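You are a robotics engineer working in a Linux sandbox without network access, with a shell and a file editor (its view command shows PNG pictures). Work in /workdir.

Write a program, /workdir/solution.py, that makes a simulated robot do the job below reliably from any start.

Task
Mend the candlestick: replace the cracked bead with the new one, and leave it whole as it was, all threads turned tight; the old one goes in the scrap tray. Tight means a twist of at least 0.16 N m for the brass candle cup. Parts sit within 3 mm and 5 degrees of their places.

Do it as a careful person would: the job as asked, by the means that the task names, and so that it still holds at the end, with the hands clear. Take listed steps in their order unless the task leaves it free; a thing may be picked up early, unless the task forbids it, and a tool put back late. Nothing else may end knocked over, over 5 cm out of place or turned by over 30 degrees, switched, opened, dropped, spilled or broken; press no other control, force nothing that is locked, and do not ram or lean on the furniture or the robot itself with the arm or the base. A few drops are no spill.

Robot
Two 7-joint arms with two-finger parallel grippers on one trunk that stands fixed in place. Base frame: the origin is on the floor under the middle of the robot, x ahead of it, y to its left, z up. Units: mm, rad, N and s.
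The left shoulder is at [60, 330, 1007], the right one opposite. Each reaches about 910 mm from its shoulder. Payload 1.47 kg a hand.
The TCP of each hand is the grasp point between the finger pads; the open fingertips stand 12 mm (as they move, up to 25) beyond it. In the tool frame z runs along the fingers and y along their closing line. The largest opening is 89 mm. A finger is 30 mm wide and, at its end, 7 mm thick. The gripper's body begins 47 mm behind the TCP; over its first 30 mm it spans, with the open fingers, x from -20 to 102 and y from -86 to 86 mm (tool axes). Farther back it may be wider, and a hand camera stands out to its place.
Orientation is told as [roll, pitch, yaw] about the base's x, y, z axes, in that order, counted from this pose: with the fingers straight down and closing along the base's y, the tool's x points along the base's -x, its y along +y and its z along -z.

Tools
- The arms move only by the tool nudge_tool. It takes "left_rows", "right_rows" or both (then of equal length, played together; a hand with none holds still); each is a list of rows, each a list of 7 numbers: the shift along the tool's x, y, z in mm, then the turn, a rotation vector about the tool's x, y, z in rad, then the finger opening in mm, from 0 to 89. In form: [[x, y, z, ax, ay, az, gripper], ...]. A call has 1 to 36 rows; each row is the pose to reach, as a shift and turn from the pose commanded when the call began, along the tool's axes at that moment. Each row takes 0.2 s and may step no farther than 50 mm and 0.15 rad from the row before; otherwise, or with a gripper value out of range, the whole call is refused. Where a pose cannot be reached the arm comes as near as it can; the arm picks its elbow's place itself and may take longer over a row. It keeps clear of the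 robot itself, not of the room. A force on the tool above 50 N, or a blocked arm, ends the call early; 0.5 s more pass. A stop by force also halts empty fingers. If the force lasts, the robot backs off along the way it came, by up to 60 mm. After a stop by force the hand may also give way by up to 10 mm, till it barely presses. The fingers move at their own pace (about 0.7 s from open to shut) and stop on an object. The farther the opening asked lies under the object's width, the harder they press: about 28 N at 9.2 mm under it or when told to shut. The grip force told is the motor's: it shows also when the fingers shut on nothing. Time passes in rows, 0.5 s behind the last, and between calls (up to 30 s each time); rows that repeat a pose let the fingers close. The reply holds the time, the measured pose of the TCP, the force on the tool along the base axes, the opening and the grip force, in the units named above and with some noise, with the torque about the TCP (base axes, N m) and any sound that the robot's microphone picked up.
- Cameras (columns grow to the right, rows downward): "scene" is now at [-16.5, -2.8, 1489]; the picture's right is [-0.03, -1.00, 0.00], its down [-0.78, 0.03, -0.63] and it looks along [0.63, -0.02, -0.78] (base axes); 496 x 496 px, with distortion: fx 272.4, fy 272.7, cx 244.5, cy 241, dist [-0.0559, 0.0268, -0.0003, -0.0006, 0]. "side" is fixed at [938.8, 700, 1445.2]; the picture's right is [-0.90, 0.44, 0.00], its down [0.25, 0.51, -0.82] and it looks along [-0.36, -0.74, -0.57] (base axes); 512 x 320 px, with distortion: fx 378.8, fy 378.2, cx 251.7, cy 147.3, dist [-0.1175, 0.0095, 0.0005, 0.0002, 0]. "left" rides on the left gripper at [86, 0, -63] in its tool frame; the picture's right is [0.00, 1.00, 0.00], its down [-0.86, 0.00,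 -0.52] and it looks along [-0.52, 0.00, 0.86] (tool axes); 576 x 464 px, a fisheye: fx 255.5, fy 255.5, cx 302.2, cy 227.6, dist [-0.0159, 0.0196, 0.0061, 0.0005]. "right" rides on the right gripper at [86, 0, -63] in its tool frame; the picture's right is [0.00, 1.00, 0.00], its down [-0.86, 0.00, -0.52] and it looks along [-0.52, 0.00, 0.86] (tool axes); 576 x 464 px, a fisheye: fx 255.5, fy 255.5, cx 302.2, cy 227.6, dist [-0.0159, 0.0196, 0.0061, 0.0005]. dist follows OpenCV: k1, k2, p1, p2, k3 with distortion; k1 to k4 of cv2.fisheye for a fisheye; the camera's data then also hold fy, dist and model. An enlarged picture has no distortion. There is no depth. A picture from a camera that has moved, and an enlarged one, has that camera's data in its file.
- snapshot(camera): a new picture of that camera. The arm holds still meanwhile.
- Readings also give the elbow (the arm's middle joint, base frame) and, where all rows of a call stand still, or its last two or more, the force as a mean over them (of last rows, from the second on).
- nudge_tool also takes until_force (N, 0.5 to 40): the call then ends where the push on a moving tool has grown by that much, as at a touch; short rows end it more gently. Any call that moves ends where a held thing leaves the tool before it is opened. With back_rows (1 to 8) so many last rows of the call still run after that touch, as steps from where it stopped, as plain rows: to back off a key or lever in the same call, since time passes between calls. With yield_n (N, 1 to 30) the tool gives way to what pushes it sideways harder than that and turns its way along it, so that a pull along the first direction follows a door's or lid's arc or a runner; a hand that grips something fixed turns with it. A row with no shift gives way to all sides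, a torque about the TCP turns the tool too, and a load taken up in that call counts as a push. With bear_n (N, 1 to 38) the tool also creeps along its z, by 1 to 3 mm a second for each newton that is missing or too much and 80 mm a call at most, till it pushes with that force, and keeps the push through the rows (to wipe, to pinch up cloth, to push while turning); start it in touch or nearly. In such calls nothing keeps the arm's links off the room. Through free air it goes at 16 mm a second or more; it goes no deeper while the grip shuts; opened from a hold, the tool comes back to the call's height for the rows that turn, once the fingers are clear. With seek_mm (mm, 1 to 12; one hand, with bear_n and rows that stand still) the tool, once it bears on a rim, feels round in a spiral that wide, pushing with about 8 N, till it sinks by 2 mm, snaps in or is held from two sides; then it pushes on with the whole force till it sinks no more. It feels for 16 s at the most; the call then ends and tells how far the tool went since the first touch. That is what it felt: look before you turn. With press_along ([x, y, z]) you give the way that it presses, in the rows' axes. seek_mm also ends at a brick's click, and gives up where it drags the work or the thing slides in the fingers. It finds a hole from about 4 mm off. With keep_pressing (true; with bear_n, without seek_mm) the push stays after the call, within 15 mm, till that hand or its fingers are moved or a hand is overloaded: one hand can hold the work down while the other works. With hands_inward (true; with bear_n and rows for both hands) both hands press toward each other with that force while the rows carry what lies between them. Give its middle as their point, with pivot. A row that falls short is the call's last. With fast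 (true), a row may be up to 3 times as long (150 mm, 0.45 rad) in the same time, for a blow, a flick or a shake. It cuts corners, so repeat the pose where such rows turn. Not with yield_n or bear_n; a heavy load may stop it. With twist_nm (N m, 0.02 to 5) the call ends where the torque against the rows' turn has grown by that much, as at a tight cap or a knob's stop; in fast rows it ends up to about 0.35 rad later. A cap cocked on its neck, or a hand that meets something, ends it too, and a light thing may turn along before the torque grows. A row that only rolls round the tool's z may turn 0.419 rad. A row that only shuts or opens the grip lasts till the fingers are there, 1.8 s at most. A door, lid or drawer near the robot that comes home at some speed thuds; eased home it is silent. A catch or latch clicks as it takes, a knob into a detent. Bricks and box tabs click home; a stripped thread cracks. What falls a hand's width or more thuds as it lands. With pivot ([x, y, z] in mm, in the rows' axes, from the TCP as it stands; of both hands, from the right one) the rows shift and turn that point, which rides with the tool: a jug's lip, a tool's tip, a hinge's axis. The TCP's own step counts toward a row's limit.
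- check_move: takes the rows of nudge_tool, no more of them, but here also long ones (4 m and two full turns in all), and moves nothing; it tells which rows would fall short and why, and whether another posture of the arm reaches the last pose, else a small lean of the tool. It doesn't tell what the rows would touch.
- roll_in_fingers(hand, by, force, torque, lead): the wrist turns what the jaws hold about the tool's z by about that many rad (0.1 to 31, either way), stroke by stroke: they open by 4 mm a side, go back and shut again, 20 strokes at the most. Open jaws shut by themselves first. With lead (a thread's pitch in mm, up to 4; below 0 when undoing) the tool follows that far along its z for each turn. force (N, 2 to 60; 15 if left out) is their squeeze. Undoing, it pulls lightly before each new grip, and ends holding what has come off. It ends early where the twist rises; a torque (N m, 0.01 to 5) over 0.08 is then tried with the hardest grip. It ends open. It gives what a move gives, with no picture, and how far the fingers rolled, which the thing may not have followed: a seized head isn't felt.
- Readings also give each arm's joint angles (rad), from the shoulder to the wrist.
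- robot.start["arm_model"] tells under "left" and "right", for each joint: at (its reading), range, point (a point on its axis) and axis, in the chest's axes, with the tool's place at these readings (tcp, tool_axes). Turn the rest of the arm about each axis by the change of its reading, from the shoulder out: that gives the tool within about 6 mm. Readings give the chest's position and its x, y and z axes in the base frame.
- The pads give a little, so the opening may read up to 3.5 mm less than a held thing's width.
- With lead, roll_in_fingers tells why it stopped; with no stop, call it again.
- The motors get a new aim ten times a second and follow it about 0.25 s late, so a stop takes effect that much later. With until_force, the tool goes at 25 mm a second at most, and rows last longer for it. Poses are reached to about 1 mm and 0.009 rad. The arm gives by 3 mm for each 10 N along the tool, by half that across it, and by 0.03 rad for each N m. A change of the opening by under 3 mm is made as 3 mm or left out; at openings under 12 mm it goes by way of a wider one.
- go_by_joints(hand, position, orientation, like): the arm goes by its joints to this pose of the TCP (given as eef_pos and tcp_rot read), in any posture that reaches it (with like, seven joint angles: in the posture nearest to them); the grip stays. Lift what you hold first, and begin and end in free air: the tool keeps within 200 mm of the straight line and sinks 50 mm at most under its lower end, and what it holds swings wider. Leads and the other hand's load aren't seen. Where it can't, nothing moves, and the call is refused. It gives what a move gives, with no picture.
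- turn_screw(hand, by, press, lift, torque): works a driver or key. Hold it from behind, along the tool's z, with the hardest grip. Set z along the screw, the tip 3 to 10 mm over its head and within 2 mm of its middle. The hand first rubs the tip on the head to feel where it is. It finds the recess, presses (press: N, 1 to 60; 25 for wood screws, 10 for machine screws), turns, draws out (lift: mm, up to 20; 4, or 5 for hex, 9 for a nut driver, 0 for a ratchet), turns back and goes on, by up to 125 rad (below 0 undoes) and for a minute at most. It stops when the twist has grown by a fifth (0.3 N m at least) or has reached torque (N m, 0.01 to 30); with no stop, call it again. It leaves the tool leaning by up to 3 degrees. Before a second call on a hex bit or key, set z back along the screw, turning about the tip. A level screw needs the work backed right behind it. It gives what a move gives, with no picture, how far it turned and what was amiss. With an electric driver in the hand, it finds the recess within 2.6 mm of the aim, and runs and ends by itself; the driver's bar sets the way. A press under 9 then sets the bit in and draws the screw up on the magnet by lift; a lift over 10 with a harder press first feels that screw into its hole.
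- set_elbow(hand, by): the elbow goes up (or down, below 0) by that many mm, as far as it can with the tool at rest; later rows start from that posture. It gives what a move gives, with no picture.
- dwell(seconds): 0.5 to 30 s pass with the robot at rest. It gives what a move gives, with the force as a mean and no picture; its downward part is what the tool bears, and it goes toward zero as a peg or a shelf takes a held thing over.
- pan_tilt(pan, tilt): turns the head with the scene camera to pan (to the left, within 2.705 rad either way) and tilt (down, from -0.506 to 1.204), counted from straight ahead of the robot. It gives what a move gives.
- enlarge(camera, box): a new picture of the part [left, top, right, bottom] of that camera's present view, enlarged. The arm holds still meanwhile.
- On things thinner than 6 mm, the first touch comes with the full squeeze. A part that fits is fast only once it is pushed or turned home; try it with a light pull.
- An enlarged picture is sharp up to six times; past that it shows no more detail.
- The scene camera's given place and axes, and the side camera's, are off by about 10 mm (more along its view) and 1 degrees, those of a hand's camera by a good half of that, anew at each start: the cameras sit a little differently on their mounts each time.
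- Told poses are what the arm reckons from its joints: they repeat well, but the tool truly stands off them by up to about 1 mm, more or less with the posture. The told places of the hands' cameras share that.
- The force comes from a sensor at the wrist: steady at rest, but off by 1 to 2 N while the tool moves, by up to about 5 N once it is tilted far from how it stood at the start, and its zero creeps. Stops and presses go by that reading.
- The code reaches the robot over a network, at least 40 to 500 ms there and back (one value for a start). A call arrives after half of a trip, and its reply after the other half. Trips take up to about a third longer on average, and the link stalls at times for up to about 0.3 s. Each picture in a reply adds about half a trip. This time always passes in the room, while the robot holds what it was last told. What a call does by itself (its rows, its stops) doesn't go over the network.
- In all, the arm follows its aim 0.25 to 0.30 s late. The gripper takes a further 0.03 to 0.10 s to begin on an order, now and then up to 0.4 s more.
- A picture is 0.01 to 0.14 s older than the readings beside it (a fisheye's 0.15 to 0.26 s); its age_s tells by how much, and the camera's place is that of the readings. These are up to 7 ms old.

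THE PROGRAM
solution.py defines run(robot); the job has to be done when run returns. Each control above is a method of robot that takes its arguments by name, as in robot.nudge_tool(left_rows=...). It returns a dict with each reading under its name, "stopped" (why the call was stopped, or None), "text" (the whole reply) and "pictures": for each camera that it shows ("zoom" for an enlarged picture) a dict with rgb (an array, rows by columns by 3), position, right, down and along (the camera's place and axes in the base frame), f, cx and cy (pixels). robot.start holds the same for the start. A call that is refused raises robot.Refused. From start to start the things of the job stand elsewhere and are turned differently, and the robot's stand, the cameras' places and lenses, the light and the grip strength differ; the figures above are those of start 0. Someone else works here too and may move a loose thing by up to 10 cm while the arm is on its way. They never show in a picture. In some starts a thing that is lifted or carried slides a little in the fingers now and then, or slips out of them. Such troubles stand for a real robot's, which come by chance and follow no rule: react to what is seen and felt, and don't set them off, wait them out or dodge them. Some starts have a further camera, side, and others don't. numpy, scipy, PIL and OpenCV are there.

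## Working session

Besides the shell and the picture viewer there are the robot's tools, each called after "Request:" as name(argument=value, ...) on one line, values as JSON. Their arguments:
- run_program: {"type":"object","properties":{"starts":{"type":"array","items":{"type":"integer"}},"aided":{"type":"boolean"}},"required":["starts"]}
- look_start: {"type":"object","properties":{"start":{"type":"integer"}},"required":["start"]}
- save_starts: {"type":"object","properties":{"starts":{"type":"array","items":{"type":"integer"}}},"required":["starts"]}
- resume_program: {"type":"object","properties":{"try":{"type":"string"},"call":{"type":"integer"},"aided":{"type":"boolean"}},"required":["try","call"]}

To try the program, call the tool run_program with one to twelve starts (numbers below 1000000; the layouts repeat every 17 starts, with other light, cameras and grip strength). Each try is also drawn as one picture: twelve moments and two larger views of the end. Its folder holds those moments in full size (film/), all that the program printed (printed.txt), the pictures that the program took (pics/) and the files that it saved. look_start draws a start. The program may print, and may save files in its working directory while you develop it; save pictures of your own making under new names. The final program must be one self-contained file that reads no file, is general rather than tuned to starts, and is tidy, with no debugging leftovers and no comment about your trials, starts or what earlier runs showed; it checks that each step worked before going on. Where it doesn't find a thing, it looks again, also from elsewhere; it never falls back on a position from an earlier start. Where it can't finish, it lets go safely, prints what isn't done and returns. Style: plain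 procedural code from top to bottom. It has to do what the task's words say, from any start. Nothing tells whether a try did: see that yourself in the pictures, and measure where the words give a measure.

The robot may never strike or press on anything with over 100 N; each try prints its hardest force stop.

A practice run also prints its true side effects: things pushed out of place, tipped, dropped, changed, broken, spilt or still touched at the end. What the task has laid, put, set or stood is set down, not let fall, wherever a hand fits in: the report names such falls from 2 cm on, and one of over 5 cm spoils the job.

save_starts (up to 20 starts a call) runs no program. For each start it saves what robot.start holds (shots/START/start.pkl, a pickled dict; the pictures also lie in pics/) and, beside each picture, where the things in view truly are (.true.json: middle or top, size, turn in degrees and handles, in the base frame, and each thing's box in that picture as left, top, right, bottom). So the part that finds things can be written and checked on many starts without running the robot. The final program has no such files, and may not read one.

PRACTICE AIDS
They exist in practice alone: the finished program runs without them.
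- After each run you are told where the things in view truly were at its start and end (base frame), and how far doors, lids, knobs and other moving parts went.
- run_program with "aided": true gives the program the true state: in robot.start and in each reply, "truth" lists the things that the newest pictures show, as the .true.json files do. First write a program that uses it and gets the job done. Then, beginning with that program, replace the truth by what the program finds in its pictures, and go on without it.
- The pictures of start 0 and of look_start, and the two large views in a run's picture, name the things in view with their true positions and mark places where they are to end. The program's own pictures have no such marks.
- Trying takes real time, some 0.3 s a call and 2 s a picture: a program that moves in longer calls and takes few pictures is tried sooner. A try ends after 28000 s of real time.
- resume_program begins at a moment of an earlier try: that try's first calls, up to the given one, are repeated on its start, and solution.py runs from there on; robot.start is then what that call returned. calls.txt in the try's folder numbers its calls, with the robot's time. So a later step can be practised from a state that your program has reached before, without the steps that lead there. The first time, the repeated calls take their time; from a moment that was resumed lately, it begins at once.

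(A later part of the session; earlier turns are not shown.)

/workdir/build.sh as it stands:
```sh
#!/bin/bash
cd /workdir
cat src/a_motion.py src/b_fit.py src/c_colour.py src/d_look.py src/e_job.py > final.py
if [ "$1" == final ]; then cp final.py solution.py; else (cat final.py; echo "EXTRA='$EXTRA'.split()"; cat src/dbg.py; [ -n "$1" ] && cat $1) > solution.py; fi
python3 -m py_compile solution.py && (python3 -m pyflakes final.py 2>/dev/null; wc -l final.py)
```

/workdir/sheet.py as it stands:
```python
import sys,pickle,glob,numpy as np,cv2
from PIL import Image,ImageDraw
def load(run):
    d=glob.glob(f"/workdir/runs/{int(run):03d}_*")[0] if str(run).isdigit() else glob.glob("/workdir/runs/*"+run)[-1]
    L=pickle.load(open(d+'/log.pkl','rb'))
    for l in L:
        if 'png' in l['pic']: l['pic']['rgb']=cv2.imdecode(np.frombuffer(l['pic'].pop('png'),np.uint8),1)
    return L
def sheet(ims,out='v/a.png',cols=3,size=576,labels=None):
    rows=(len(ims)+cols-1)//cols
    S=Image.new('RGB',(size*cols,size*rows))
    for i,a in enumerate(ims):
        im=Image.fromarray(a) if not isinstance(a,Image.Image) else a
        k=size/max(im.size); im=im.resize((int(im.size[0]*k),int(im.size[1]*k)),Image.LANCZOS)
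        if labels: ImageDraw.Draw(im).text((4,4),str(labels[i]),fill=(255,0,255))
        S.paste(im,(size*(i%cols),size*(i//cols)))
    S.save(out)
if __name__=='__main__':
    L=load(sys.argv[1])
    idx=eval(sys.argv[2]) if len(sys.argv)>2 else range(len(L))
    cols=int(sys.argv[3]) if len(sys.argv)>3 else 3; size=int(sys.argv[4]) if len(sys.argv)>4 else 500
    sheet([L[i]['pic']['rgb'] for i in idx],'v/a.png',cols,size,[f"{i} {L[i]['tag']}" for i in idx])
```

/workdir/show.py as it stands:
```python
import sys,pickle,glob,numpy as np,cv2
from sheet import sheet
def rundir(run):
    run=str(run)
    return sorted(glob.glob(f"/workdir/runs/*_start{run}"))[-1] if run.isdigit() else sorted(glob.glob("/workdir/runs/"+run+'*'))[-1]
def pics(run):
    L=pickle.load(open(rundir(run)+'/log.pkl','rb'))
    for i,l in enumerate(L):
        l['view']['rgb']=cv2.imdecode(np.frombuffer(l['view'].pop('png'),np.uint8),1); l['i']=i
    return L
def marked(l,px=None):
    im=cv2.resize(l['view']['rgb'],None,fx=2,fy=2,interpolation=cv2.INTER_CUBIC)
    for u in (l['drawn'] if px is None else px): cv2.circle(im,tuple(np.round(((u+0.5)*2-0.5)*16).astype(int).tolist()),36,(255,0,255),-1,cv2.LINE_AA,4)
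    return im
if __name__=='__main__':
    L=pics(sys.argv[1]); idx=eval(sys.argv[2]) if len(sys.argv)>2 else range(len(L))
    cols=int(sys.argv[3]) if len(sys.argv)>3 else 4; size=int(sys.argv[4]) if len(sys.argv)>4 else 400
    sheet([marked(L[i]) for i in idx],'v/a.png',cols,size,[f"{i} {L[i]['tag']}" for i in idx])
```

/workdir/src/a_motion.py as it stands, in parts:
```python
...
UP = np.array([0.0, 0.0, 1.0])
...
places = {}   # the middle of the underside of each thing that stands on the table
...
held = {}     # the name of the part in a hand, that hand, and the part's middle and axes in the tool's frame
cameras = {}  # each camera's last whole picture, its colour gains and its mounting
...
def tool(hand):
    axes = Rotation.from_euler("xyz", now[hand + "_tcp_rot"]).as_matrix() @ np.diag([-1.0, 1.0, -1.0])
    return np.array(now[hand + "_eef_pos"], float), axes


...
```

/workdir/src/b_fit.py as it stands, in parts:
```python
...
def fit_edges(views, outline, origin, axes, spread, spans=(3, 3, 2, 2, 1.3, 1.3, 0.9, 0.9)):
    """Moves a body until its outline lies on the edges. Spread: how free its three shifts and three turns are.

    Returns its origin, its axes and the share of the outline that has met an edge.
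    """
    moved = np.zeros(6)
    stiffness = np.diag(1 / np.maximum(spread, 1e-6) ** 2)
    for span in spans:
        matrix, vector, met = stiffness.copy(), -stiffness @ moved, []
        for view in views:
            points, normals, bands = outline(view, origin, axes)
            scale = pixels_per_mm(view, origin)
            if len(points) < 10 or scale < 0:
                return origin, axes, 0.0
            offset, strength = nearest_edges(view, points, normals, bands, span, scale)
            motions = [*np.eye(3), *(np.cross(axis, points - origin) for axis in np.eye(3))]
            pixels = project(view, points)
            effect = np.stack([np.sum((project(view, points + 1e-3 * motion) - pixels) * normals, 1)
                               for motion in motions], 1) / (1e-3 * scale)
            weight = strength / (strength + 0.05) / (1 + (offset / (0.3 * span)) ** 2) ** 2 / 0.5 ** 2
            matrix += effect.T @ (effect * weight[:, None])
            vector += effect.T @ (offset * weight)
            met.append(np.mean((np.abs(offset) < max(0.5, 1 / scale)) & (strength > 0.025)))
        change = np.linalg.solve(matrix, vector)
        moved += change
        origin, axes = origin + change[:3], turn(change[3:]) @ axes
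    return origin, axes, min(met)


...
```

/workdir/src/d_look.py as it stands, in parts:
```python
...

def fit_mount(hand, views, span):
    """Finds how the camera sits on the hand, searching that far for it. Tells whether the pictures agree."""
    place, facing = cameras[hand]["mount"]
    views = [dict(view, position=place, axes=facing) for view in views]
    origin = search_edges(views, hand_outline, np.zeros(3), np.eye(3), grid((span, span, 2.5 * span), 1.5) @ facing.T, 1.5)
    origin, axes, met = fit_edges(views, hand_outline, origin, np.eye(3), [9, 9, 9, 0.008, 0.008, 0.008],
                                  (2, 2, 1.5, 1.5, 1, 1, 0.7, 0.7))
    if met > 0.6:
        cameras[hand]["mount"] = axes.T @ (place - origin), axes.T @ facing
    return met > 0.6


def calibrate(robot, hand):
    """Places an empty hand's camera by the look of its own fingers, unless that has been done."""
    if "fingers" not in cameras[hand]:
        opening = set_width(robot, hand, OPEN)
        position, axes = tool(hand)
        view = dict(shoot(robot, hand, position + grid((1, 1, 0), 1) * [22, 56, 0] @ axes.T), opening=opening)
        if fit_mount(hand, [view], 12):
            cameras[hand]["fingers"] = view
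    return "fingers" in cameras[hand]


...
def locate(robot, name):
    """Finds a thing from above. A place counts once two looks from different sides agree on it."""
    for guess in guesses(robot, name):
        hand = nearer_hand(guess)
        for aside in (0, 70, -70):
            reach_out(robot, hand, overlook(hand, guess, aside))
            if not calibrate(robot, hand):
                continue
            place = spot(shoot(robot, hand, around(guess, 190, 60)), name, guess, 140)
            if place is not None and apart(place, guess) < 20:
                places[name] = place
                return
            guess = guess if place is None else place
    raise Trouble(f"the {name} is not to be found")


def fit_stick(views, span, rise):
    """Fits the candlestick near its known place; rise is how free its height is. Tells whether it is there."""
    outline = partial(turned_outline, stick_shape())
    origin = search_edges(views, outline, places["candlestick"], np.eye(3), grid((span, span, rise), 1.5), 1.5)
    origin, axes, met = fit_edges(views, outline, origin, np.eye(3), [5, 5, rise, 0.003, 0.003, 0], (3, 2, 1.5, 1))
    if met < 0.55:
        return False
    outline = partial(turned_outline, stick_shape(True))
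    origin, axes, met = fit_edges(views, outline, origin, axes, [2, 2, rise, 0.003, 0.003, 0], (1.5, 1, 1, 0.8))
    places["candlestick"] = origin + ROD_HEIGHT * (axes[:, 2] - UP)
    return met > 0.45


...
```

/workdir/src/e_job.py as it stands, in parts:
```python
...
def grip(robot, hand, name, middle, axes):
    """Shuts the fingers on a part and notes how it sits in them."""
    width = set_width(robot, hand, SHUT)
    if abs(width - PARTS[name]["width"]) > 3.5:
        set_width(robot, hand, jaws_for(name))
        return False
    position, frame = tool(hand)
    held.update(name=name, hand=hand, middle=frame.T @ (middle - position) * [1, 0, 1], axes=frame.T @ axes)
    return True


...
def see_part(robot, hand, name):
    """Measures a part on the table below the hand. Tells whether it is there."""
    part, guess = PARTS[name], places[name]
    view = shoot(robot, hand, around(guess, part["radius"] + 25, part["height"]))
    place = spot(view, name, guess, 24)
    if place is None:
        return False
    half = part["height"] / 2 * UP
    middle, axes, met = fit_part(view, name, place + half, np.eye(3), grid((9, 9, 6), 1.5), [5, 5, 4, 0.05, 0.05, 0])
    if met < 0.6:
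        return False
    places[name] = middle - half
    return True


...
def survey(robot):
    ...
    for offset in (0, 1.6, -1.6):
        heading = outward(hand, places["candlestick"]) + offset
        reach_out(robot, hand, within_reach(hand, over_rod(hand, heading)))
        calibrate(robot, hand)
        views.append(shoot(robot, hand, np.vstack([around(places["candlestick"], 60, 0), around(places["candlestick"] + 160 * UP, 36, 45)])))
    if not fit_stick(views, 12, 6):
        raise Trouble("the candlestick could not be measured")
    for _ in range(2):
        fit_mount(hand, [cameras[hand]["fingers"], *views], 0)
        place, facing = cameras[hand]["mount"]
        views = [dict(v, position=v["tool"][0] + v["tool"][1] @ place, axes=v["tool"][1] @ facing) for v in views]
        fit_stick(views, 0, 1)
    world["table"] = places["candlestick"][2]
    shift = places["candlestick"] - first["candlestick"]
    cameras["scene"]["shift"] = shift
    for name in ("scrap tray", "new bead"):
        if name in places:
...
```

Request:
run_program(starts=[0], aided=true)

```text
start 0: the program ran to its end; ended at 90 s after 60 calls; force stops 0; side effects: none; picture: runs/019_start0/film.png
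truly, at the start (base frame, mm): candlestick foot middle [513.0, 20.0, 825.0], turned 160.0 degrees; blue glass bead middle [513.0, 20.0, 783.0], turned 160.0 degrees; brass spacer middle [513.0, 20.0, 804.0], turned 160.0 degrees; green glass bead middle [513.0, 20.0, 824.0], turned 160.0 degrees; new bead middle [784.0, 175.0, 759.0], turned -131.0 degrees; red glass bead middle [513.0, 20.0, 882.0], turned 160.0 degrees; brass drip pan middle [513.0, 20.0, 902.0], turned 160.0 degrees; brass candle cup middle [513.0, 20.0, 920.0], turned 160.0 degrees; cracked bead middle [513.0, 20.0, 854.0], turned 160.0 degrees; scrap tray top [590.0, -138.0, 744.0], turned -135.0 degrees
truly, at the end (base frame, mm): candlestick foot middle [513.0, 20.0, 825.0], turned 160.0 degrees; blue glass bead middle [513.0, 20.0, 783.0], turned 160.0 degrees; brass spacer middle [513.0, 20.0, 804.0], turned 160.0 degrees; green glass bead middle [513.0, 20.0, 824.0], turned 160.0 degrees; new bead middle [784.0, 175.0, 759.0], turned -131.0 degrees; red glass bead middle [513.0, 20.0, 882.0], turned 160.0 degrees; brass drip pan middle [513.0, 20.0, 902.0], turned 160.0 degrees; brass candle cup middle [513.0, 20.0, 920.0], turned 160.0 degrees; cracked bead middle [513.0, 20.0, 854.0], turned 160.0 degrees; scrap tray top [590.0, -138.0, 744.0], turned -135.0 degrees; scrap tray middle [590.0, -138.0, 754.0], turned -135.0 degrees
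Not done: the candlestick is not to be found
```

```bash
cd /workdir && export OMP_NUM_THREADS=1; head -24 runs/019_start0/log.txt | cut -c1-200; python3 show.py 0 "[1,2,3]" 3 400
```

```text
 > survey [] #0
    #1 go_by l t4.0 [330.0, 450.0, 1130.1] [0.002, 0.002, -2.739] F [0.2, -0.2, -0.1] T [0.02, 0.03, 0.0] w 88.8 g 0.1 q [-0.4, -0.6, 0.0, 2.1, 0.0, 1.6, -0.0]  
    #2 go_by r t7.7 [329.7, -450.6, 1129.6] [-0.006, 0.002, 2.74] F [0.0, -0.1, 0.5] T [0.01, 0.01, 0.0] w 88.8 g 0.0 q [-0.4, -0.6, -0.0, 2.1, 0.0, 1.6, -0.0]  
    #3 pan_t r t8.8 [329.8, -450.5, 1129.6] [-0.006, 0.002, 2.741] F [0.1, -0.2, 0.3] T [0.03, 0.02, 0.0] w 88.8 g 0.0 q [-0.4, -0.6, -0.0, 2.1, 0.0, 1.6, -0.0] {'pan': 0.0, 'tilt': 0.87} 
   pic 0 #4 scene survey
   pic 1 #5 scene survey
     blob 1 green [([496.0, 34.0, 740.0], 0.58)]
     blob 1 red [([579.0, -117.0, 740.0], 0.94)]
     blob 1 orange [([774.0, 192.0, 740.0], 0.96)]
  > locate ['candlestick'] #5
    #6 nudge l t13.8 [466.7, 53.1, 1038.6] [0.0, 0.55, 2.543] F [0.2, 0.5, 0.2] T [-0.04, 0.05, -0.04] w 60.0 g 0.1 q [0.0, -0.4, 0.5, 2.4, 0.4, 0.6, -0.3]  
    #7 nudge l t14.9 [467.6, 54.5, 1040.9] [0.002, 0.55, 2.545] F [0.0, 0.0, -0.1] T [-0.01, -0.02, 0.0] w 60.0 g 0.0 q [0.0, -0.4, 0.5, 2.4, 0.4, 0.6, -0.3]  
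    #8 nudge l t15.8 [467.5, 54.5, 1040.6] [0.002, 0.55, 2.545] F [0.1, 0.0, 0.0] T [0.0, 0.0, 0.0] w 60.0 g 0.0 q [0.0, -0.4, 0.5, 2.4, 0.4, 0.6, -0.3]  
   pic 2 #9 left survey>locate>calibrate
     fit fit_mount [2] [  4.96  -3.65 -15.49] [ 0.05 -0.15] 0.94
   pic 3 #10 left survey>locate
     blob 3 green [([519.0, 16.0, 740.0], 0.33)]
    #11 nudge l t18.4 [506.6, 113.3, 1040.1] [0.0, 0.55, 2.552] F [-0.1, -0.1, 0.1] T [0.01, -0.01, 0.01] w 60.0 g 0.2 q [0.0, -0.3, 0.4, 2.3, 0.4, 0.6, -0.4]  
   pic 4 #12 left survey>locate
     blob 4 green [([494.0, -30.0, 740.0], 0.27)]
    #13 nudge l t20.7 [427.6, -4.4, 1039.8] [-0.002, 0.55, 2.545] F [0.0, 0.2, 0.0] T [-0.02, 0.0, -0.01] w 60.0 g 0.1 q [0.1, -0.4, 0.7, 2.3, 0.3, 0.6, -0.0]  
   pic 5 #14 left survey>locate
     blob 5 green [([556.0, 62.0, 740.0], 0.3)]
    #15 nudge l t22.2 [427.8, -4.1, 1039.8] [0.0, 0.55, 2.545] F [0.1, 0.2, 0.0] T [-0.02, 0.01, -0.01] w 60.0 g 0.1 q [0.1, -0.4, 0.7, 2.3, 0.3, 0.6, -0.0]  
```

View /workdir/v/a.png

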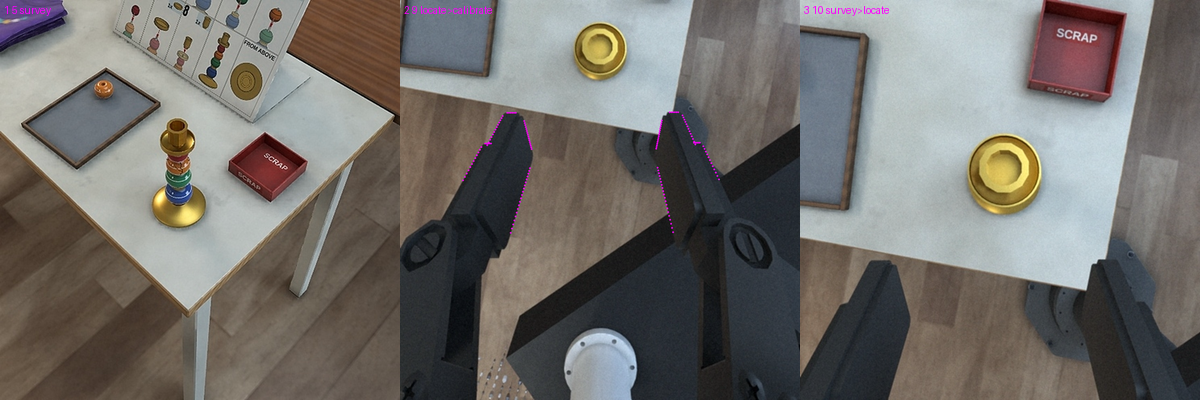

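```bash
cd /workdir && python3 - <<'EOF'
s=open('src/d_look.py').read()
s=s.replace('for aside in (0, 70, -70):','for aside in (150, -150, 0) if name == "candlestick" else (0, 80, -80):')
s=s.replace('''    if met > 0.6:
        cameras[hand]["mount"] = axes.T @ (place - origin), axes.T @ facing
    return met > 0.6
''','''    if met > least:
        cameras[hand]["mount"] = axes.T @ (place - origin), axes.T @ facing
    return met > least
''').replace('def fit_mount(hand, views, span):','def fit_mount(hand, views, span, least):').replace('fit_mount(hand, [view], 12)','fit_mount(hand, [view], 12, 0.85)')
open('src/d_look.py','w').write(s)
s=open('src/e_job.py').read()
s=s.replace('*views], 0)','*views], 0, 0.5)')
open('src/e_job.py','w').write(s)
EOF
./build.sh
```

```text
1141 final.py
```

Request:
run_program(starts=[0], aided=true)

```text
start 0: the program ran to its end; ended at 34 s after 19 calls; force stops 0; side effects: none; picture: runs/020_start0/film.png
truly, at the start (base frame, mm): candlestick foot middle [513.0, 20.0, 825.0], turned 160.0 degrees; blue glass bead middle [513.0, 20.0, 783.0], turned 160.0 degrees; brass spacer middle [513.0, 20.0, 804.0], turned 160.0 degrees; green glass bead middle [513.0, 20.0, 824.0], turned 160.0 degrees; new bead middle [784.0, 175.0, 759.0], turned -131.0 degrees; red glass bead middle [513.0, 20.0, 882.0], turned 160.0 degrees; brass drip pan middle [513.0, 20.0, 902.0], turned 160.0 degrees; brass candle cup middle [513.0, 20.0, 920.0], turned 160.0 degrees; cracked bead middle [513.0, 20.0, 854.0], turned 160.0 degrees; scrap tray top [590.0, -138.0, 744.0], turned -135.0 degrees
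truly, at the end (base frame, mm): candlestick foot middle [513.0, 20.0, 825.0], turned 160.0 degrees; blue glass bead middle [513.0, 20.0, 783.0], turned 160.0 degrees; brass spacer middle [513.0, 20.0, 804.0], turned 160.0 degrees; green glass bead middle [513.0, 20.0, 824.0], turned 160.0 degrees; new bead middle [784.0, 175.0, 759.0], turned -131.0 degrees; red glass bead middle [513.0, 20.0, 882.0], turned 160.0 degrees; brass drip pan middle [513.0, 20.0, 902.0], turned 160.0 degrees; brass candle cup middle [513.0, 20.0, 920.0], turned 160.0 degrees; cracked bead middle [513.0, 20.0, 854.0], turned 160.0 degrees; scrap tray top [590.0, -138.0, 744.0], turned -135.0 degrees; scrap tray middle [590.0, -138.0, 754.0], turned -135.0 degrees; repair tray middle [726.0, 193.0, 746.0], turned -131.0 degrees; leaflet middle [922.0, -36.0, 873.0], turned -134.0 degrees
Not done: the candlestick could not be measured
```

```bash
cd /workdir && export OMP_NUM_THREADS=1; grep -v "^    #" runs/020_start0/log.txt | cut -c1-200; python3 show.py 0 "[3,4,5,6,7]" 5 380
```

```text
 > survey [] #0
   pic 0 #4 scene survey
   pic 1 #5 scene survey
     blob 1 green [([496.0, 34.0, 740.0], 0.58)]
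     blob 1 red [([576.0, -108.0, 740.0], 0.94)]
     blob 1 orange [([771.0, 192.0, 740.0], 0.94)]
  > locate ['candlestick'] #5
   pic 2 #9 left survey>locate>calibrate
     fit fit_mount [2] [  4.93  -3.67 -15.45] [ 0.02 -0.18] 0.95
   pic 3 #10 left survey>locate
     blob 3 green [([516.0, 22.0, 740.0], 0.5)]
   pic 4 #12 left survey>locate
     blob 4 green [([512.0, 14.0, 740.0], 0.49)]
   pic 5 #14 left survey
   pic 6 #16 left survey
   pic 7 #19 left survey
     fit fit_stick [5, 6, 7] [513.01  19.76 739.91] [0.04 0.1 ] 0.35
 ! survey Trouble('the candlestick could not be measured')
```

View /workdir/v/a.png

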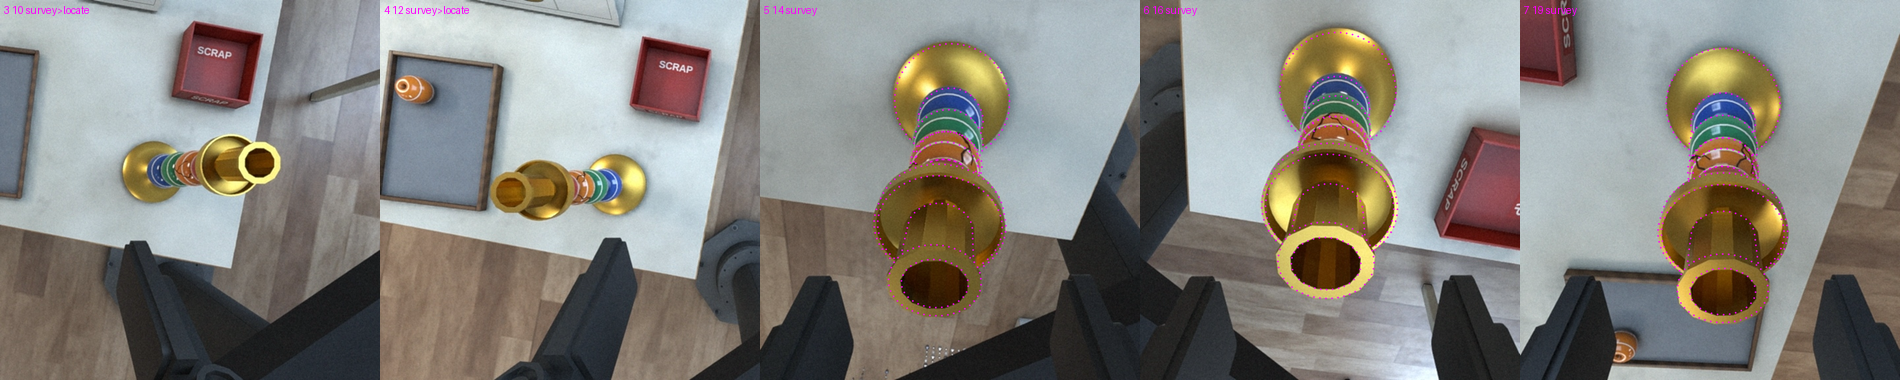

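```bash
cd /workdir && sed -i 's/max(0.5, 1 \/ scale)/max(0.8, 1 \/ scale)/' src/b_fit.py && sed -i 's/if met < 0.55:/if met < 0.3:/; s/return met > 0.45/return met > 0.3/' src/d_look.py && sed -i 's/\*views\], 0, 0.5)/*views], 0, 0.3)/; s/if met < 0.6:/if met < 0.4:/' src/e_job.py && ./build.sh
```

```text
1141 final.py
```

Request:
run_program(starts=[0], aided=true)

```text
start 0: the program ran to its end; ended at 624 s after 217 calls; force stops 0; side effects: none; picture: runs/021_start0/film.png
truly, at the start (base frame, mm): candlestick foot middle [513.0, 20.0, 825.0], turned 160.0 degrees; blue glass bead middle [513.0, 20.0, 783.0], turned 160.0 degrees; brass spacer middle [513.0, 20.0, 804.0], turned 160.0 degrees; green glass bead middle [513.0, 20.0, 824.0], turned 160.0 degrees; new bead middle [784.0, 175.0, 759.0], turned -131.0 degrees; red glass bead middle [513.0, 20.0, 882.0], turned 160.0 degrees; brass drip pan middle [513.0, 20.0, 902.0], turned 160.0 degrees; brass candle cup middle [513.0, 20.0, 920.0], turned 160.0 degrees; cracked bead middle [513.0, 20.0, 854.0], turned 160.0 degrees; scrap tray top [590.0, -138.0, 744.0], turned -135.0 degrees
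truly, at the end (base frame, mm): candlestick foot middle [516.0, 22.0, 825.0], turned 155.0 degrees; blue glass bead middle [515.0, 22.0, 783.0], turned 155.0 degrees; brass spacer middle [515.0, 22.0, 804.0], turned 155.0 degrees; green glass bead middle [516.0, 22.0, 824.0], turned 155.0 degrees; new bead middle [516.0, 22.0, 854.0], turned -137.0 degrees; red glass bead middle [516.0, 22.0, 882.0], turned -138.0 degrees; brass drip pan middle [515.0, 22.0, 902.0], turned -78.0 degrees; brass candle cup middle [516.0, 22.0, 920.0], turned -95.0 degrees; cracked bead middle [584.0, -136.0, 758.0], turned 166.0 degrees; scrap tray top [590.0, -138.0, 744.0], turned -135.0 degrees
The candlestick is mended.
```

```bash
cd /workdir && export OMP_NUM_THREADS=1; grep -v "^    #" runs/021_start0/log.txt | grep -v "   pic" | cut -c1-130 | sed -n '10,200p'
```

```text
     fit fit_stick [5, 6, 7] [512.83  19.35 740.09] [0.16 0.19] 0.49
     fit fit_mount [2, 5, 6, 7] [-0.05 -0.01 -0.22] [ 0.42 -0.04] 0.92
     fit fit_stick [5, 6, 7] [513.6   20.44 740.06] [-0.11 -0.11] 0.74
     fit fit_stick [5, 6, 7] [513.66  20.53 740.1 ] [-0.13 -0.12] 0.64
     fit fit_mount [2, 5, 6, 7] [-0.    0.03 -0.05] [0.07 0.03] 0.93
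     fit fit_stick [5, 6, 7] [513.59  20.47 740.11] [-0.1  -0.07] 0.77
     fit fit_stick [5, 6, 7] [513.61  20.46 740.15] [-0.11 -0.07] 0.72
 > unscrew_cup [] #19
     fit fit_stick [8] [513.26  20.43 740.15] [ 0.01 -0.06] 0.79
     fit fit_stick [8] [513.24  20.48 740.15] [-0.01 -0.07] 0.79
  > hold_foot [] #21
  > grip_on_rod ['candle cup'] #27
     fit fit_stick [9] [513.61  20.46 740.15] [ 0.04 -0.07] 0.77
     fit fit_stick [9] [513.61  20.47 740.15] [ 0.03 -0.07] 0.74
  > free_foot [] #36
  > lift_off_rod [] #40
 > lay_down [] #41
     spot [563.29 120.23 740.15] [ 1.71  0.   -0.01]
     fit fit_part [10] [563.54 121.13 818.38] [-1.   -2.07] 0.73
     load candle cup [-0.49  0.21 24.02] [-2.03 -0.64] True
     blob 11 brass [([564.0, 123.0, 740.0], 0.91)]
     fit fit_part [11] [563.55 119.72 760.29] [-0.14 -0.99] 0.81
 > grip_on_rod ['drip pan'] #48
     fit fit_stick [12] [514.1   20.57 740.15] [-0.17  0.01] 0.86
     fit fit_stick [12] [514.18  20.67 740.15] [-0.19 -0.03] 0.87
 > lift_off_rod [] #54
 > lay_down [] #55
     spot [408.29   5.23 740.15] [-2.55  0.    0.  ]
     fit fit_part [13] [408.22   4.5  803.17] [-2.11  0.74] 0.93
     load drip pan [ 0.11 -0.26 19.03] [1.44 1.8 ] True
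     blob 14 brass [([409.0, 6.0, 740.0], 1.0)]
     fit fit_part [14] [408.41   5.05 748.35] [-0.18 -0.26] 0.97
 > grip_on_rod ['red bead'] #63
     fit fit_stick [15] [514.02  21.46 740.15] [-0.11 -0.22] 0.76
     fit fit_stick [15] [514.07  21.54 740.15] [-0.1  -0.19] 0.84
 > lift_off_rod [] #71
 > lay_down [] #72
     spot [483.29 -74.77 740.15] [-1.36 -0.01  0.  ]
     fit fit_part [16] [483.43 -75.78 809.61] [-0.17 -0.34] 0.93
     load red bead [ 0.82  0.02 13.8 ] [0.58 0.35] True
     blob 17 red [([484.0, -75.0, 740.0], 0.97)]
     fit fit_part [17] [483.74 -74.23 753.83] [-0.23  0.21] 1.0
 > locate ['scrap tray'] #79
     fit fit_mount [18] [ 2.9  -2.09 -5.35] [-0.07 -0.05] 0.97
     blob 19 red [([585.0, -135.0, 740.0], 0.96)]
 > grip_on_rod ['cracked bead'] #86
     fit fit_stick [20] [514.01  20.42 740.15] [-0.09  0.11] 0.74
     fit fit_stick [20] [514.07  20.43 740.15] [-0.04  0.15] 0.85
 > lift_off_rod [] #98
 > scrap [] #99
     blob 21 red [([584.0, -136.0, 740.0], 0.95)]
 > locate ['new bead'] #107
     blob 23 orange [([785.0, 176.0, 740.0], 0.99)]
 > pick_up ['new bead'] #109
     plan ('left', array([785.75, 175.53, 770.9 ,  -0.21,  -0.03,  -0.12]))
     blob 24 orange [([783.0, 176.0, 740.0], 0.99)]
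     fit fit_part [24] [784.48 175.71 760.54] [-2.4  0.6] 1.0
     fit fit_part [25] [784.17 175.91 796.01] [-1.38 -0.52] 1.0
     load new bead [-3.21  0.01 15.51] [5.85 0.63] True
 > put_on_rod [] #116
     fit fit_stick [26] [514.01  20.58 740.15] [0.08 0.03] 0.84
     fit fit_stick [26] [514.01  20.58 740.15] [0.09 0.02] 0.85
     fit fit_part [26] [513.72  20.67 950.91] [ 0.52 -0.03] 1.0
     load new bead [-2.9   0.05 15.08] [6.28 0.54] True
     fit fit_stick [27] [513.9   20.61 740.15] [ 0.08 -0.02] 0.79
     fit fit_stick [27] [513.93  20.62 740.15] [ 0.07 -0.03] 0.87
 > pick_up ['red bead'] #127
     plan ('left', array([483.74, -74.23, 768.83,  -1.06,   0.  ,   0.  ]))
     blob 28 red [([484.0, -74.0, 740.0], 0.96)]
     fit fit_part [28] [483.71 -73.87 753.49] [-0.16  0.21] 1.0
     fit fit_part [29] [483.94 -74.18 787.85] [-0.46  0.63] 0.9
     load red bead [ 0.71  0.04 14.96] [-0.61  0.1 ] True
 > put_on_rod [] #134
     fit fit_stick [30] [513.88  20.81 740.15] [ 0.03 -0.09] 0.69
     fit fit_stick [30] [513.88  20.78 740.15] [ 0.02 -0.15] 0.74
     fit fit_part [30] [514.54  20.43 949.84] [0.6  0.04] 0.88
     load red bead [ 0.42  0.13 15.25] [-0.54 -0.31] True
     fit fit_stick [31] [514.08  21.09 740.14] [-0.02  0.11] 0.74
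     fit fit_stick [31] [514.08  21.05 740.14] [-0.03  0.12] 0.74
 > pick_up ['drip pan'] #144
     plan ('left', array([408.41,   5.05, 766.85,  -2.55,   0.  ,   0.  ]))
     blob 32 brass [([409.0, 5.0, 740.0], 1.0)]
     fit fit_part [32] [407.78   4.72 748.18] [1.38 0.95] 0.85
     fit fit_part [33] [407.45   4.81 782.25] [-1.51 -1.06] 0.97
     load drip pan [-0.39  0.02 19.45] [1.84 0.26] True
 > put_on_rod [] #151
     fit fit_stick [34] [514.3   21.17 740.14] [-0.04 -0.02] 0.72
     fit fit_stick [34] [514.3   21.18 740.14] [-0.07 -0.06] 0.78
     fit fit_part [34] [514.93  22.12 942.87] [0.34 0.12] 0.78
     load drip pan [-1.32 -0.01 20.8 ] [1.43 0.09] True
     fit fit_stick [35] [514.19  21.21 740.14] [ 0.   -0.17] 0.8
     fit fit_stick [35] [514.11  21.2  740.14] [-0.07 -0.2 ] 0.87
 > screw_cup_on [] #163
  > pick_up ['candle cup'] #163
     plan ('left', array([563.55, 119.72, 781.29,   0.5 ,   0.  ,   0.  ]))
     blob 36 brass [([567.0, 120.0, 740.0], 0.91)]
     fit fit_part [36] [564.83 118.95 761.09] [-1.05  0.32] 0.89
     fit fit_part [37] [564.39 118.31 794.84] [-0.15  0.1 ] 0.86
     load candle cup [-1.09  0.24 22.75] [-0.08 -0.56] True
  > put_on_rod [] #171
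     fit fit_stick [38] [514.46  20.68 740.14] [-0.03 -0.02] 0.7
     fit fit_stick [38] [514.57  20.72 740.14] [-0.02  0.01] 0.84
     fit fit_part [38] [512.42  21.58 955.59] [-0.17  0.13] 0.9
     load candle cup [-1.56  0.22 23.  ] [ 0.03 -0.48] True
 > tighten_cup [] #178
     fit fit_stick [39] [515.39  22.19 740.14] [0.14 0.01] 0.64
     fit fit_stick [39] [515.37  22.19 740.14] [0.11 0.01] 0.49
  > hold_foot [] #180
  > grip_on_rod ['candle cup'] #186
     fit fit_stick [40] [515.67  22.04 740.14] [-0.07  0.02] 0.76
     fit fit_stick [40] [515.62  22.08 740.14] [-0.11  0.03] 0.76
  > free_foot [] #209
     fit fit_stick [41] [516.31  22.29 740.14] [ 0.12 -0.02] 0.62
     fit fit_stick [41] [516.3   22.34 740.14] [ 0.09 -0.02] 0.59
```

View /workdir/runs/021_start0/film.png

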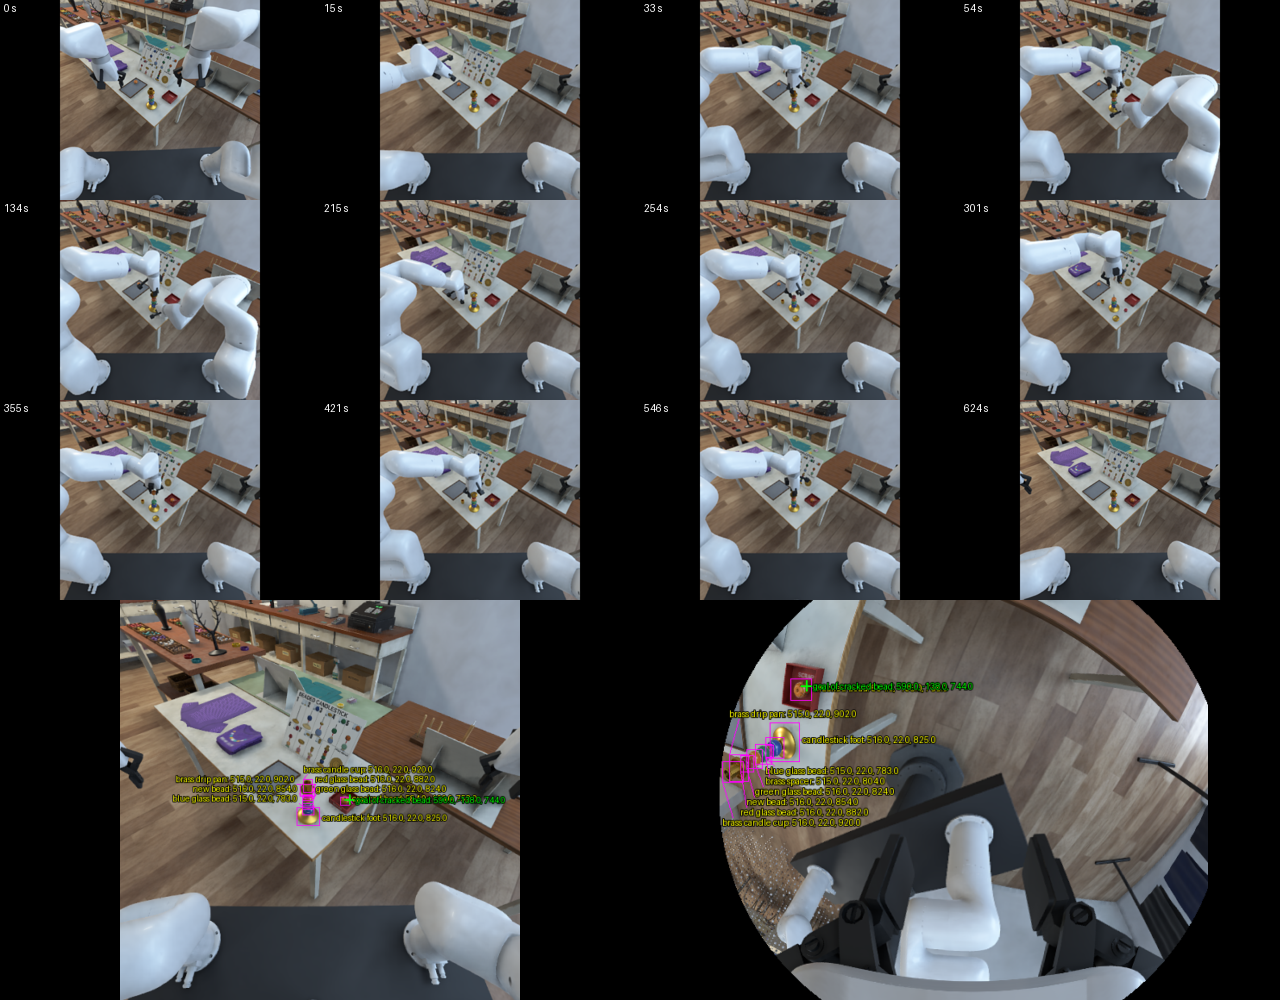

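```bash
cd /workdir && export OMP_NUM_THREADS=1; cat > lg.py <<'EOF'
import sys,re
from show import rundir
a,b=int(sys.argv[2]),int(sys.argv[3]); n=0
for l in open(rundir(sys.argv[1])+'/log.txt'):
    m=re.match(r'\s+#(\d+) ',l)
    if m: n=int(m[1])
    if a<=n<=b:
        l=l.strip().replace(', ',',')
        if 'q' not in sys.argv[4:]: l=re.sub(r' q \[[^\]]*\]','',l)
        if 'r' not in sys.argv[4:]: l=re.sub(r'\] \[[^\]]*\] F','] F',l)
        if l.startswith('pic'): l=' '.join(l.split()[:2])
        print(l.replace('nudge ','').replace("'until_force'",'u')[:330])
EOF
python3 lg.py 0 24 41; python3 lg.py 0 118 125;  python3 lg.py 0 153 161; python3 lg.py 0 173 178; python3 lg.py 0 191 208 r
```

```text
#24 r t48.2 [409.0,-61.1,886.1] F [0.8,-0.6,0.5] T [0.03,0.12,0.1] w 0.0 g 22.7
#25 r t54.2 [474.6,-9.5,785.0] F [0.9,-0.5,0.3] T [0.04,0.12,0.09] w 0.0 g 22.9 {u: 5}
#26 r t56.9 [474.1,-9.7,771.2] F [0.7,-1.2,0.9] T [0.07,0.17,0.13] w 0.0 g 22.4 {u: 5} ["stopped in row 10 (right hand): the force on the tool changed by as much as was asked; the commanded pose now lies on the row's line,as far along as the tool got"]
#27 r t59.2 [474.1,-9.7,771.1] F [-3.1,-4.2,12.0] T [0.08,0.16,0.16] w 0.0 g 22.7 {'bear_n': 12,'keep_pressing': True}
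> grip_on_rod ['candle cup'] #27
#28 l t60.3 [513.2,20.6,971.8] F [-0.1,-0.5,0.1] T [0.08,-0.02,0.0] w 60.0 g 0.0
pic 9
fit fit_stick [9] [513.61  20.46 740.15] [ 0.04 -0.07] 0.77
fit fit_stick [9] [513.61  20.47 740.15] [ 0.03 -0.07] 0.74
#30 l t61.6 [513.3,19.6,972.4] F [0.0,-0.2,0.1] T [0.03,0.0,0.0] w 44.7 g 0.1
#31 l t64.0 [514.5,20.6,944.1] F [0.2,-0.2,0.2] T [0.03,0.02,0.0] w 44.7 g 0.1 {u: 4}
#32 l t65.1 [512.9,20.6,941.1] F [0.1,-0.2,0.3] T [0.03,0.0,0.0] w 44.7 g 0.1
#33 l t66.5 [513.8,20.4,941.3] F [0.0,-0.1,0.1] T [0.01,-0.01,0.0] w 44.7 g 0.1
#34 l t67.8 [514.3,20.1,941.4] F [0.6,-1.8,0.2] T [0.08,0.05,0.0] w 27.6 g 27.8
#35 roll_ l t133.8 [513.0,20.4,946.0] F [0.1,-0.3,-0.3] T [0.04,0.01,0.0] w 42.0 g 0.2 {'by': -31,'force': 25,'lead': -1} ['fingers rolled: -15.184','strokes: 6']
#36 roll_ l t192.7 [512.7,20.6,953.0] F [-0.1,-0.3,-1.0] T [0.03,-0.01,-0.01] w 27.6 g 28.0 {'by': -31,'force': 25,'lead': -1} ['fingers rolled: -12.566','strokes: 5','stopped: it has come off its thread and is still held']
> free_foot [] #36
#37 r t195.7 [407.8,-60.3,882.3] F [0.5,-0.5,0.6] T [0.02,0.1,0.08] w 0.0 g 22.8
#38 r t197.8 [408.4,-60.9,1040.9] F [1.0,0.0,0.6] T [-0.03,0.16,0.06] w 60.0 g 0.0
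#39 r t203.2 [338.7,-405.2,1119.7] F [-0.2,0.4,0.3] T [-0.04,-0.03,0.0] w 60.0 g 0.1
#40 r t204.7 [329.8,-450.3,1130.0] F [0.0,0.1,-0.1] T [0.0,0.0,0.01] w 60.0 g 0.1
> lift_off_rod [] #40
#41 l t207.1 [512.7,20.5,985.7] F [-0.1,-0.2,-1.0] T [0.03,-0.02,-0.01] w 27.6 g 28.3 {u: 5}
> lay_down [] #41
spot [563.29 120.23 740.15] [ 1.71  0.   -0.01]
#119 l t353.6 [515.5,19.7,945.2] F [-0.1,-0.2,-0.8] T [0.02,-0.03,0.0] w 37.5 g 27.6
#120 l t354.9 [515.7,20.8,945.3] F [-0.3,-0.2,-0.9] T [0.03,-0.05,0.0] w 37.5 g 27.8
#121 l t357.2 [515.8,20.8,928.6] F [-0.1,-0.4,-0.8] T [0.05,-0.02,0.0] w 37.5 g 27.6 {u: 6}
#122 l t360.8 [515.7,20.5,874.0] F [-0.6,-0.7,-0.6] T [0.05,-0.03,0.0] w 37.5 g 28.4 {u: 6}
#123 l t362.2 [515.7,20.5,871.3] F [-0.5,-0.3,0.1] T [0.05,-0.04,0.0] w 37.5 g 28.2 {u: 3} ["stopped in row 4 (left hand): the force on the tool changed by as much as was asked; the commanded pose now lies on the row's line,as far along as the tool got"]
#124 l t363.4 [515.6,20.5,871.3] F [-0.1,-0.3,-0.1] T [0.04,-0.02,0.0] w 53.7 g 0.1
#125 l t366.3 [514.1,21.2,972.6] F [-0.1,-0.3,-0.3] T [0.04,-0.02,-0.01] w 53.7 g 0.0
#154 l t412.3 [513.8,20.7,943.4] F [-0.1,-0.4,-1.2] T [0.06,-0.02,-0.01] w 50.4 g 27.4
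#155 l t413.7 [512.8,20.5,943.7] F [0.0,-0.6,-0.9] T [0.08,0.0,-0.02] w 50.4 g 28.1
#156 l t415.0 [513.3,20.5,943.5] F [0.0,-0.5,-1.0] T [0.07,0.0,-0.01] w 50.4 g 27.8
#157 l t417.4 [513.6,20.8,927.8] F [-0.1,-0.4,-0.9] T [0.05,-0.01,-0.01] w 50.4 g 28.2 {u: 6}
#158 l t418.3 [513.6,20.4,927.7] F [-0.2,-0.4,-1.1] T [0.05,-0.03,-0.01] w 50.4 g 28.0 {u: 6}
#159 l t420.0 [513.8,20.3,922.5] F [-0.4,-0.3,-0.1] T [0.06,-0.04,-0.01] w 50.4 g 27.7 {u: 3} ["stopped in row 4 (left hand): the force on the tool changed by as much as was asked; the commanded pose now lies on the row's line,as far along as the tool got"]
#160 l t421.1 [513.9,20.3,922.5] F [-0.2,-0.4,-0.3] T [0.04,-0.03,-0.02] w 67.5 g 0.0
#161 l t422.8 [513.4,20.8,972.4] F [-0.3,-0.4,-0.4] T [0.05,-0.04,-0.02] w 67.5 g 0.2
#174 l t444.9 [515.6,21.7,957.1] F [-0.2,-0.4,-1.0] T [0.05,-0.03,-0.01] w 28.5 g 28.0
#175 l t447.0 [515.1,21.5,947.3] F [-1.3,-0.2,-0.4] T [0.04,-0.07,0.0] w 28.5 g 27.6 {u: 6} ["stopped in row 6 (left hand): the force on the tool changed by as much as was asked; the commanded pose now lies on the row's line,as far along as the tool got"]
#176 roll_ l t512.0 [514.9,21.3,944.0] F [0.1,-0.4,-0.4] T [0.05,0.01,-0.02] w 43.2 g 0.1 {'by': 31,'force': 15,'lead': 1,'torque': 0.06} ['fingers rolled: 20.071','strokes: 7']
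#177 roll_ l t546.2 [515.0,22.2,943.4] F [-0.2,-0.3,-0.4] T [0.03,-0.03,-0.02] w 42.0 g 0.2 {'by': 31,'force': 15,'lead': 1,'torque': 0.06} ['fingers rolled: 4.154','strokes: 4','stopped: the twist at the wrist rose to the torque asked for']
#178 l t547.5 [514.6,21.4,972.6] F [0.0,-0.4,-0.6] T [0.05,-0.01,-0.02] w 45.3 g 0.1
> tighten_cup [] #178
#191 l t577.4 [515.0,22.2,941.0] [0.004,0.0,-3.14] F [-0.1,-0.4,-0.3] T [0.06,-0.01,-0.02] w 45.3 g 0.0
#192 l t578.5 [514.8,22.3,941.2] [0.004,0.002,-3.14] F [0.5,0.0,-0.3] T [0.06,0.0,-0.03] w 28.5 g 28.1
#193 l t580.1 [514.8,22.3,941.2] [0.003,0.002,3.088] F [0.9,-0.1,-0.4] T [0.06,-0.03,0.04] w 28.5 g 27.6
#194 l t581.6 [514.8,22.3,941.1] [0.003,0.002,3.025] F [1.1,-0.3,-0.3] T [0.08,-0.02,0.05] w 28.5 g 28.0
#195 l t583.2 [514.8,22.3,941.1] [0.004,0.002,2.967] F [1.1,-0.2,-0.5] T [0.0,0.04,0.08] w 28.5 g 27.9
#196 l t584.7 [514.8,22.4,941.1] [0.002,0.002,2.911] F [1.0,0.0,-0.3] T [-0.03,0.02,0.09] w 28.5 g 28.1
#197 l t586.2 [514.8,22.4,941.1] [0.002,0.004,2.852] F [1.2,0.2,-0.4] T [-0.02,0.02,0.11] w 28.5 g 28.3
#198 l t587.8 [514.8,22.4,941.1] [0.002,0.004,2.789] F [1.1,-0.1,-0.4] T [0.0,0.04,0.1] w 28.5 g 27.7
#199 l t589.3 [514.8,22.4,941.1] [0.002,0.004,2.733] F [0.8,-0.2,-0.3] T [0.02,-0.01,0.15] w 28.5 g 27.6
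#200 l t590.8 [514.8,22.4,941.1] [0.0,0.003,2.669] F [0.1,-0.2,-0.3] T [0.05,-0.01,0.11] w 28.5 g 28.0
#201 l t592.3 [514.9,22.4,941.1] [-0.001,0.002,2.609] F [0.3,0.0,-0.5] T [0.03,0.0,0.07] w 27.9 g 27.9
#202 l t593.9 [515.1,22.2,941.1] [-0.002,0.002,2.545] F [1.0,-0.4,-0.4] T [0.05,0.0,0.05] w 27.9 g 27.7
#203 l t595.4 [515.0,22.3,941.1] [-0.002,0.002,2.489] F [1.0,-0.4,-0.5] T [0.07,0.02,0.16] w 27.6 g 28.3
#204 l t596.9 [515.0,22.3,941.1] [-0.003,0.002,2.431] F [0.7,-0.4,-0.4] T [0.06,0.0,0.16] w 27.6 g 28.0
#205 l t598.5 [514.9,22.4,941.1] [-0.004,0.002,2.37] F [0.9,-0.4,-0.4] T [0.04,-0.01,0.22] w 27.6 g 27.7
#206 l t600.0 [515.2,22.7,941.1] [-0.004,0.002,2.313] F [-0.7,0.6,-0.4] T [0.02,0.01,0.2] w 27.6 g 27.9
#207 l t601.5 [515.4,22.9,941.1] [-0.004,0.003,2.255] F [1.4,-0.3,-0.4] T [0.04,0.06,0.3] w 27.6 g 28.7
#208 l t602.9 [515.1,22.8,941.3] [-0.004,0.004,2.244] F [0.0,-0.4,-0.5] T [0.05,0.0,-0.02] w 45.3 g 0.0
```

```bash
cd /workdir && python3 - <<'EOF'
s=open('src/e_job.py').read()
s=s.replace('''    position, frame = tool(hand)
    held.update(middle=frame.T @ (places["candlestick"] + 184 * UP - position) * [1, 0, 1], axes=frame.T)
''','')
open('src/e_job.py','w').write(s)
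EOF
./build.sh
```

```text
1139 final.py
```

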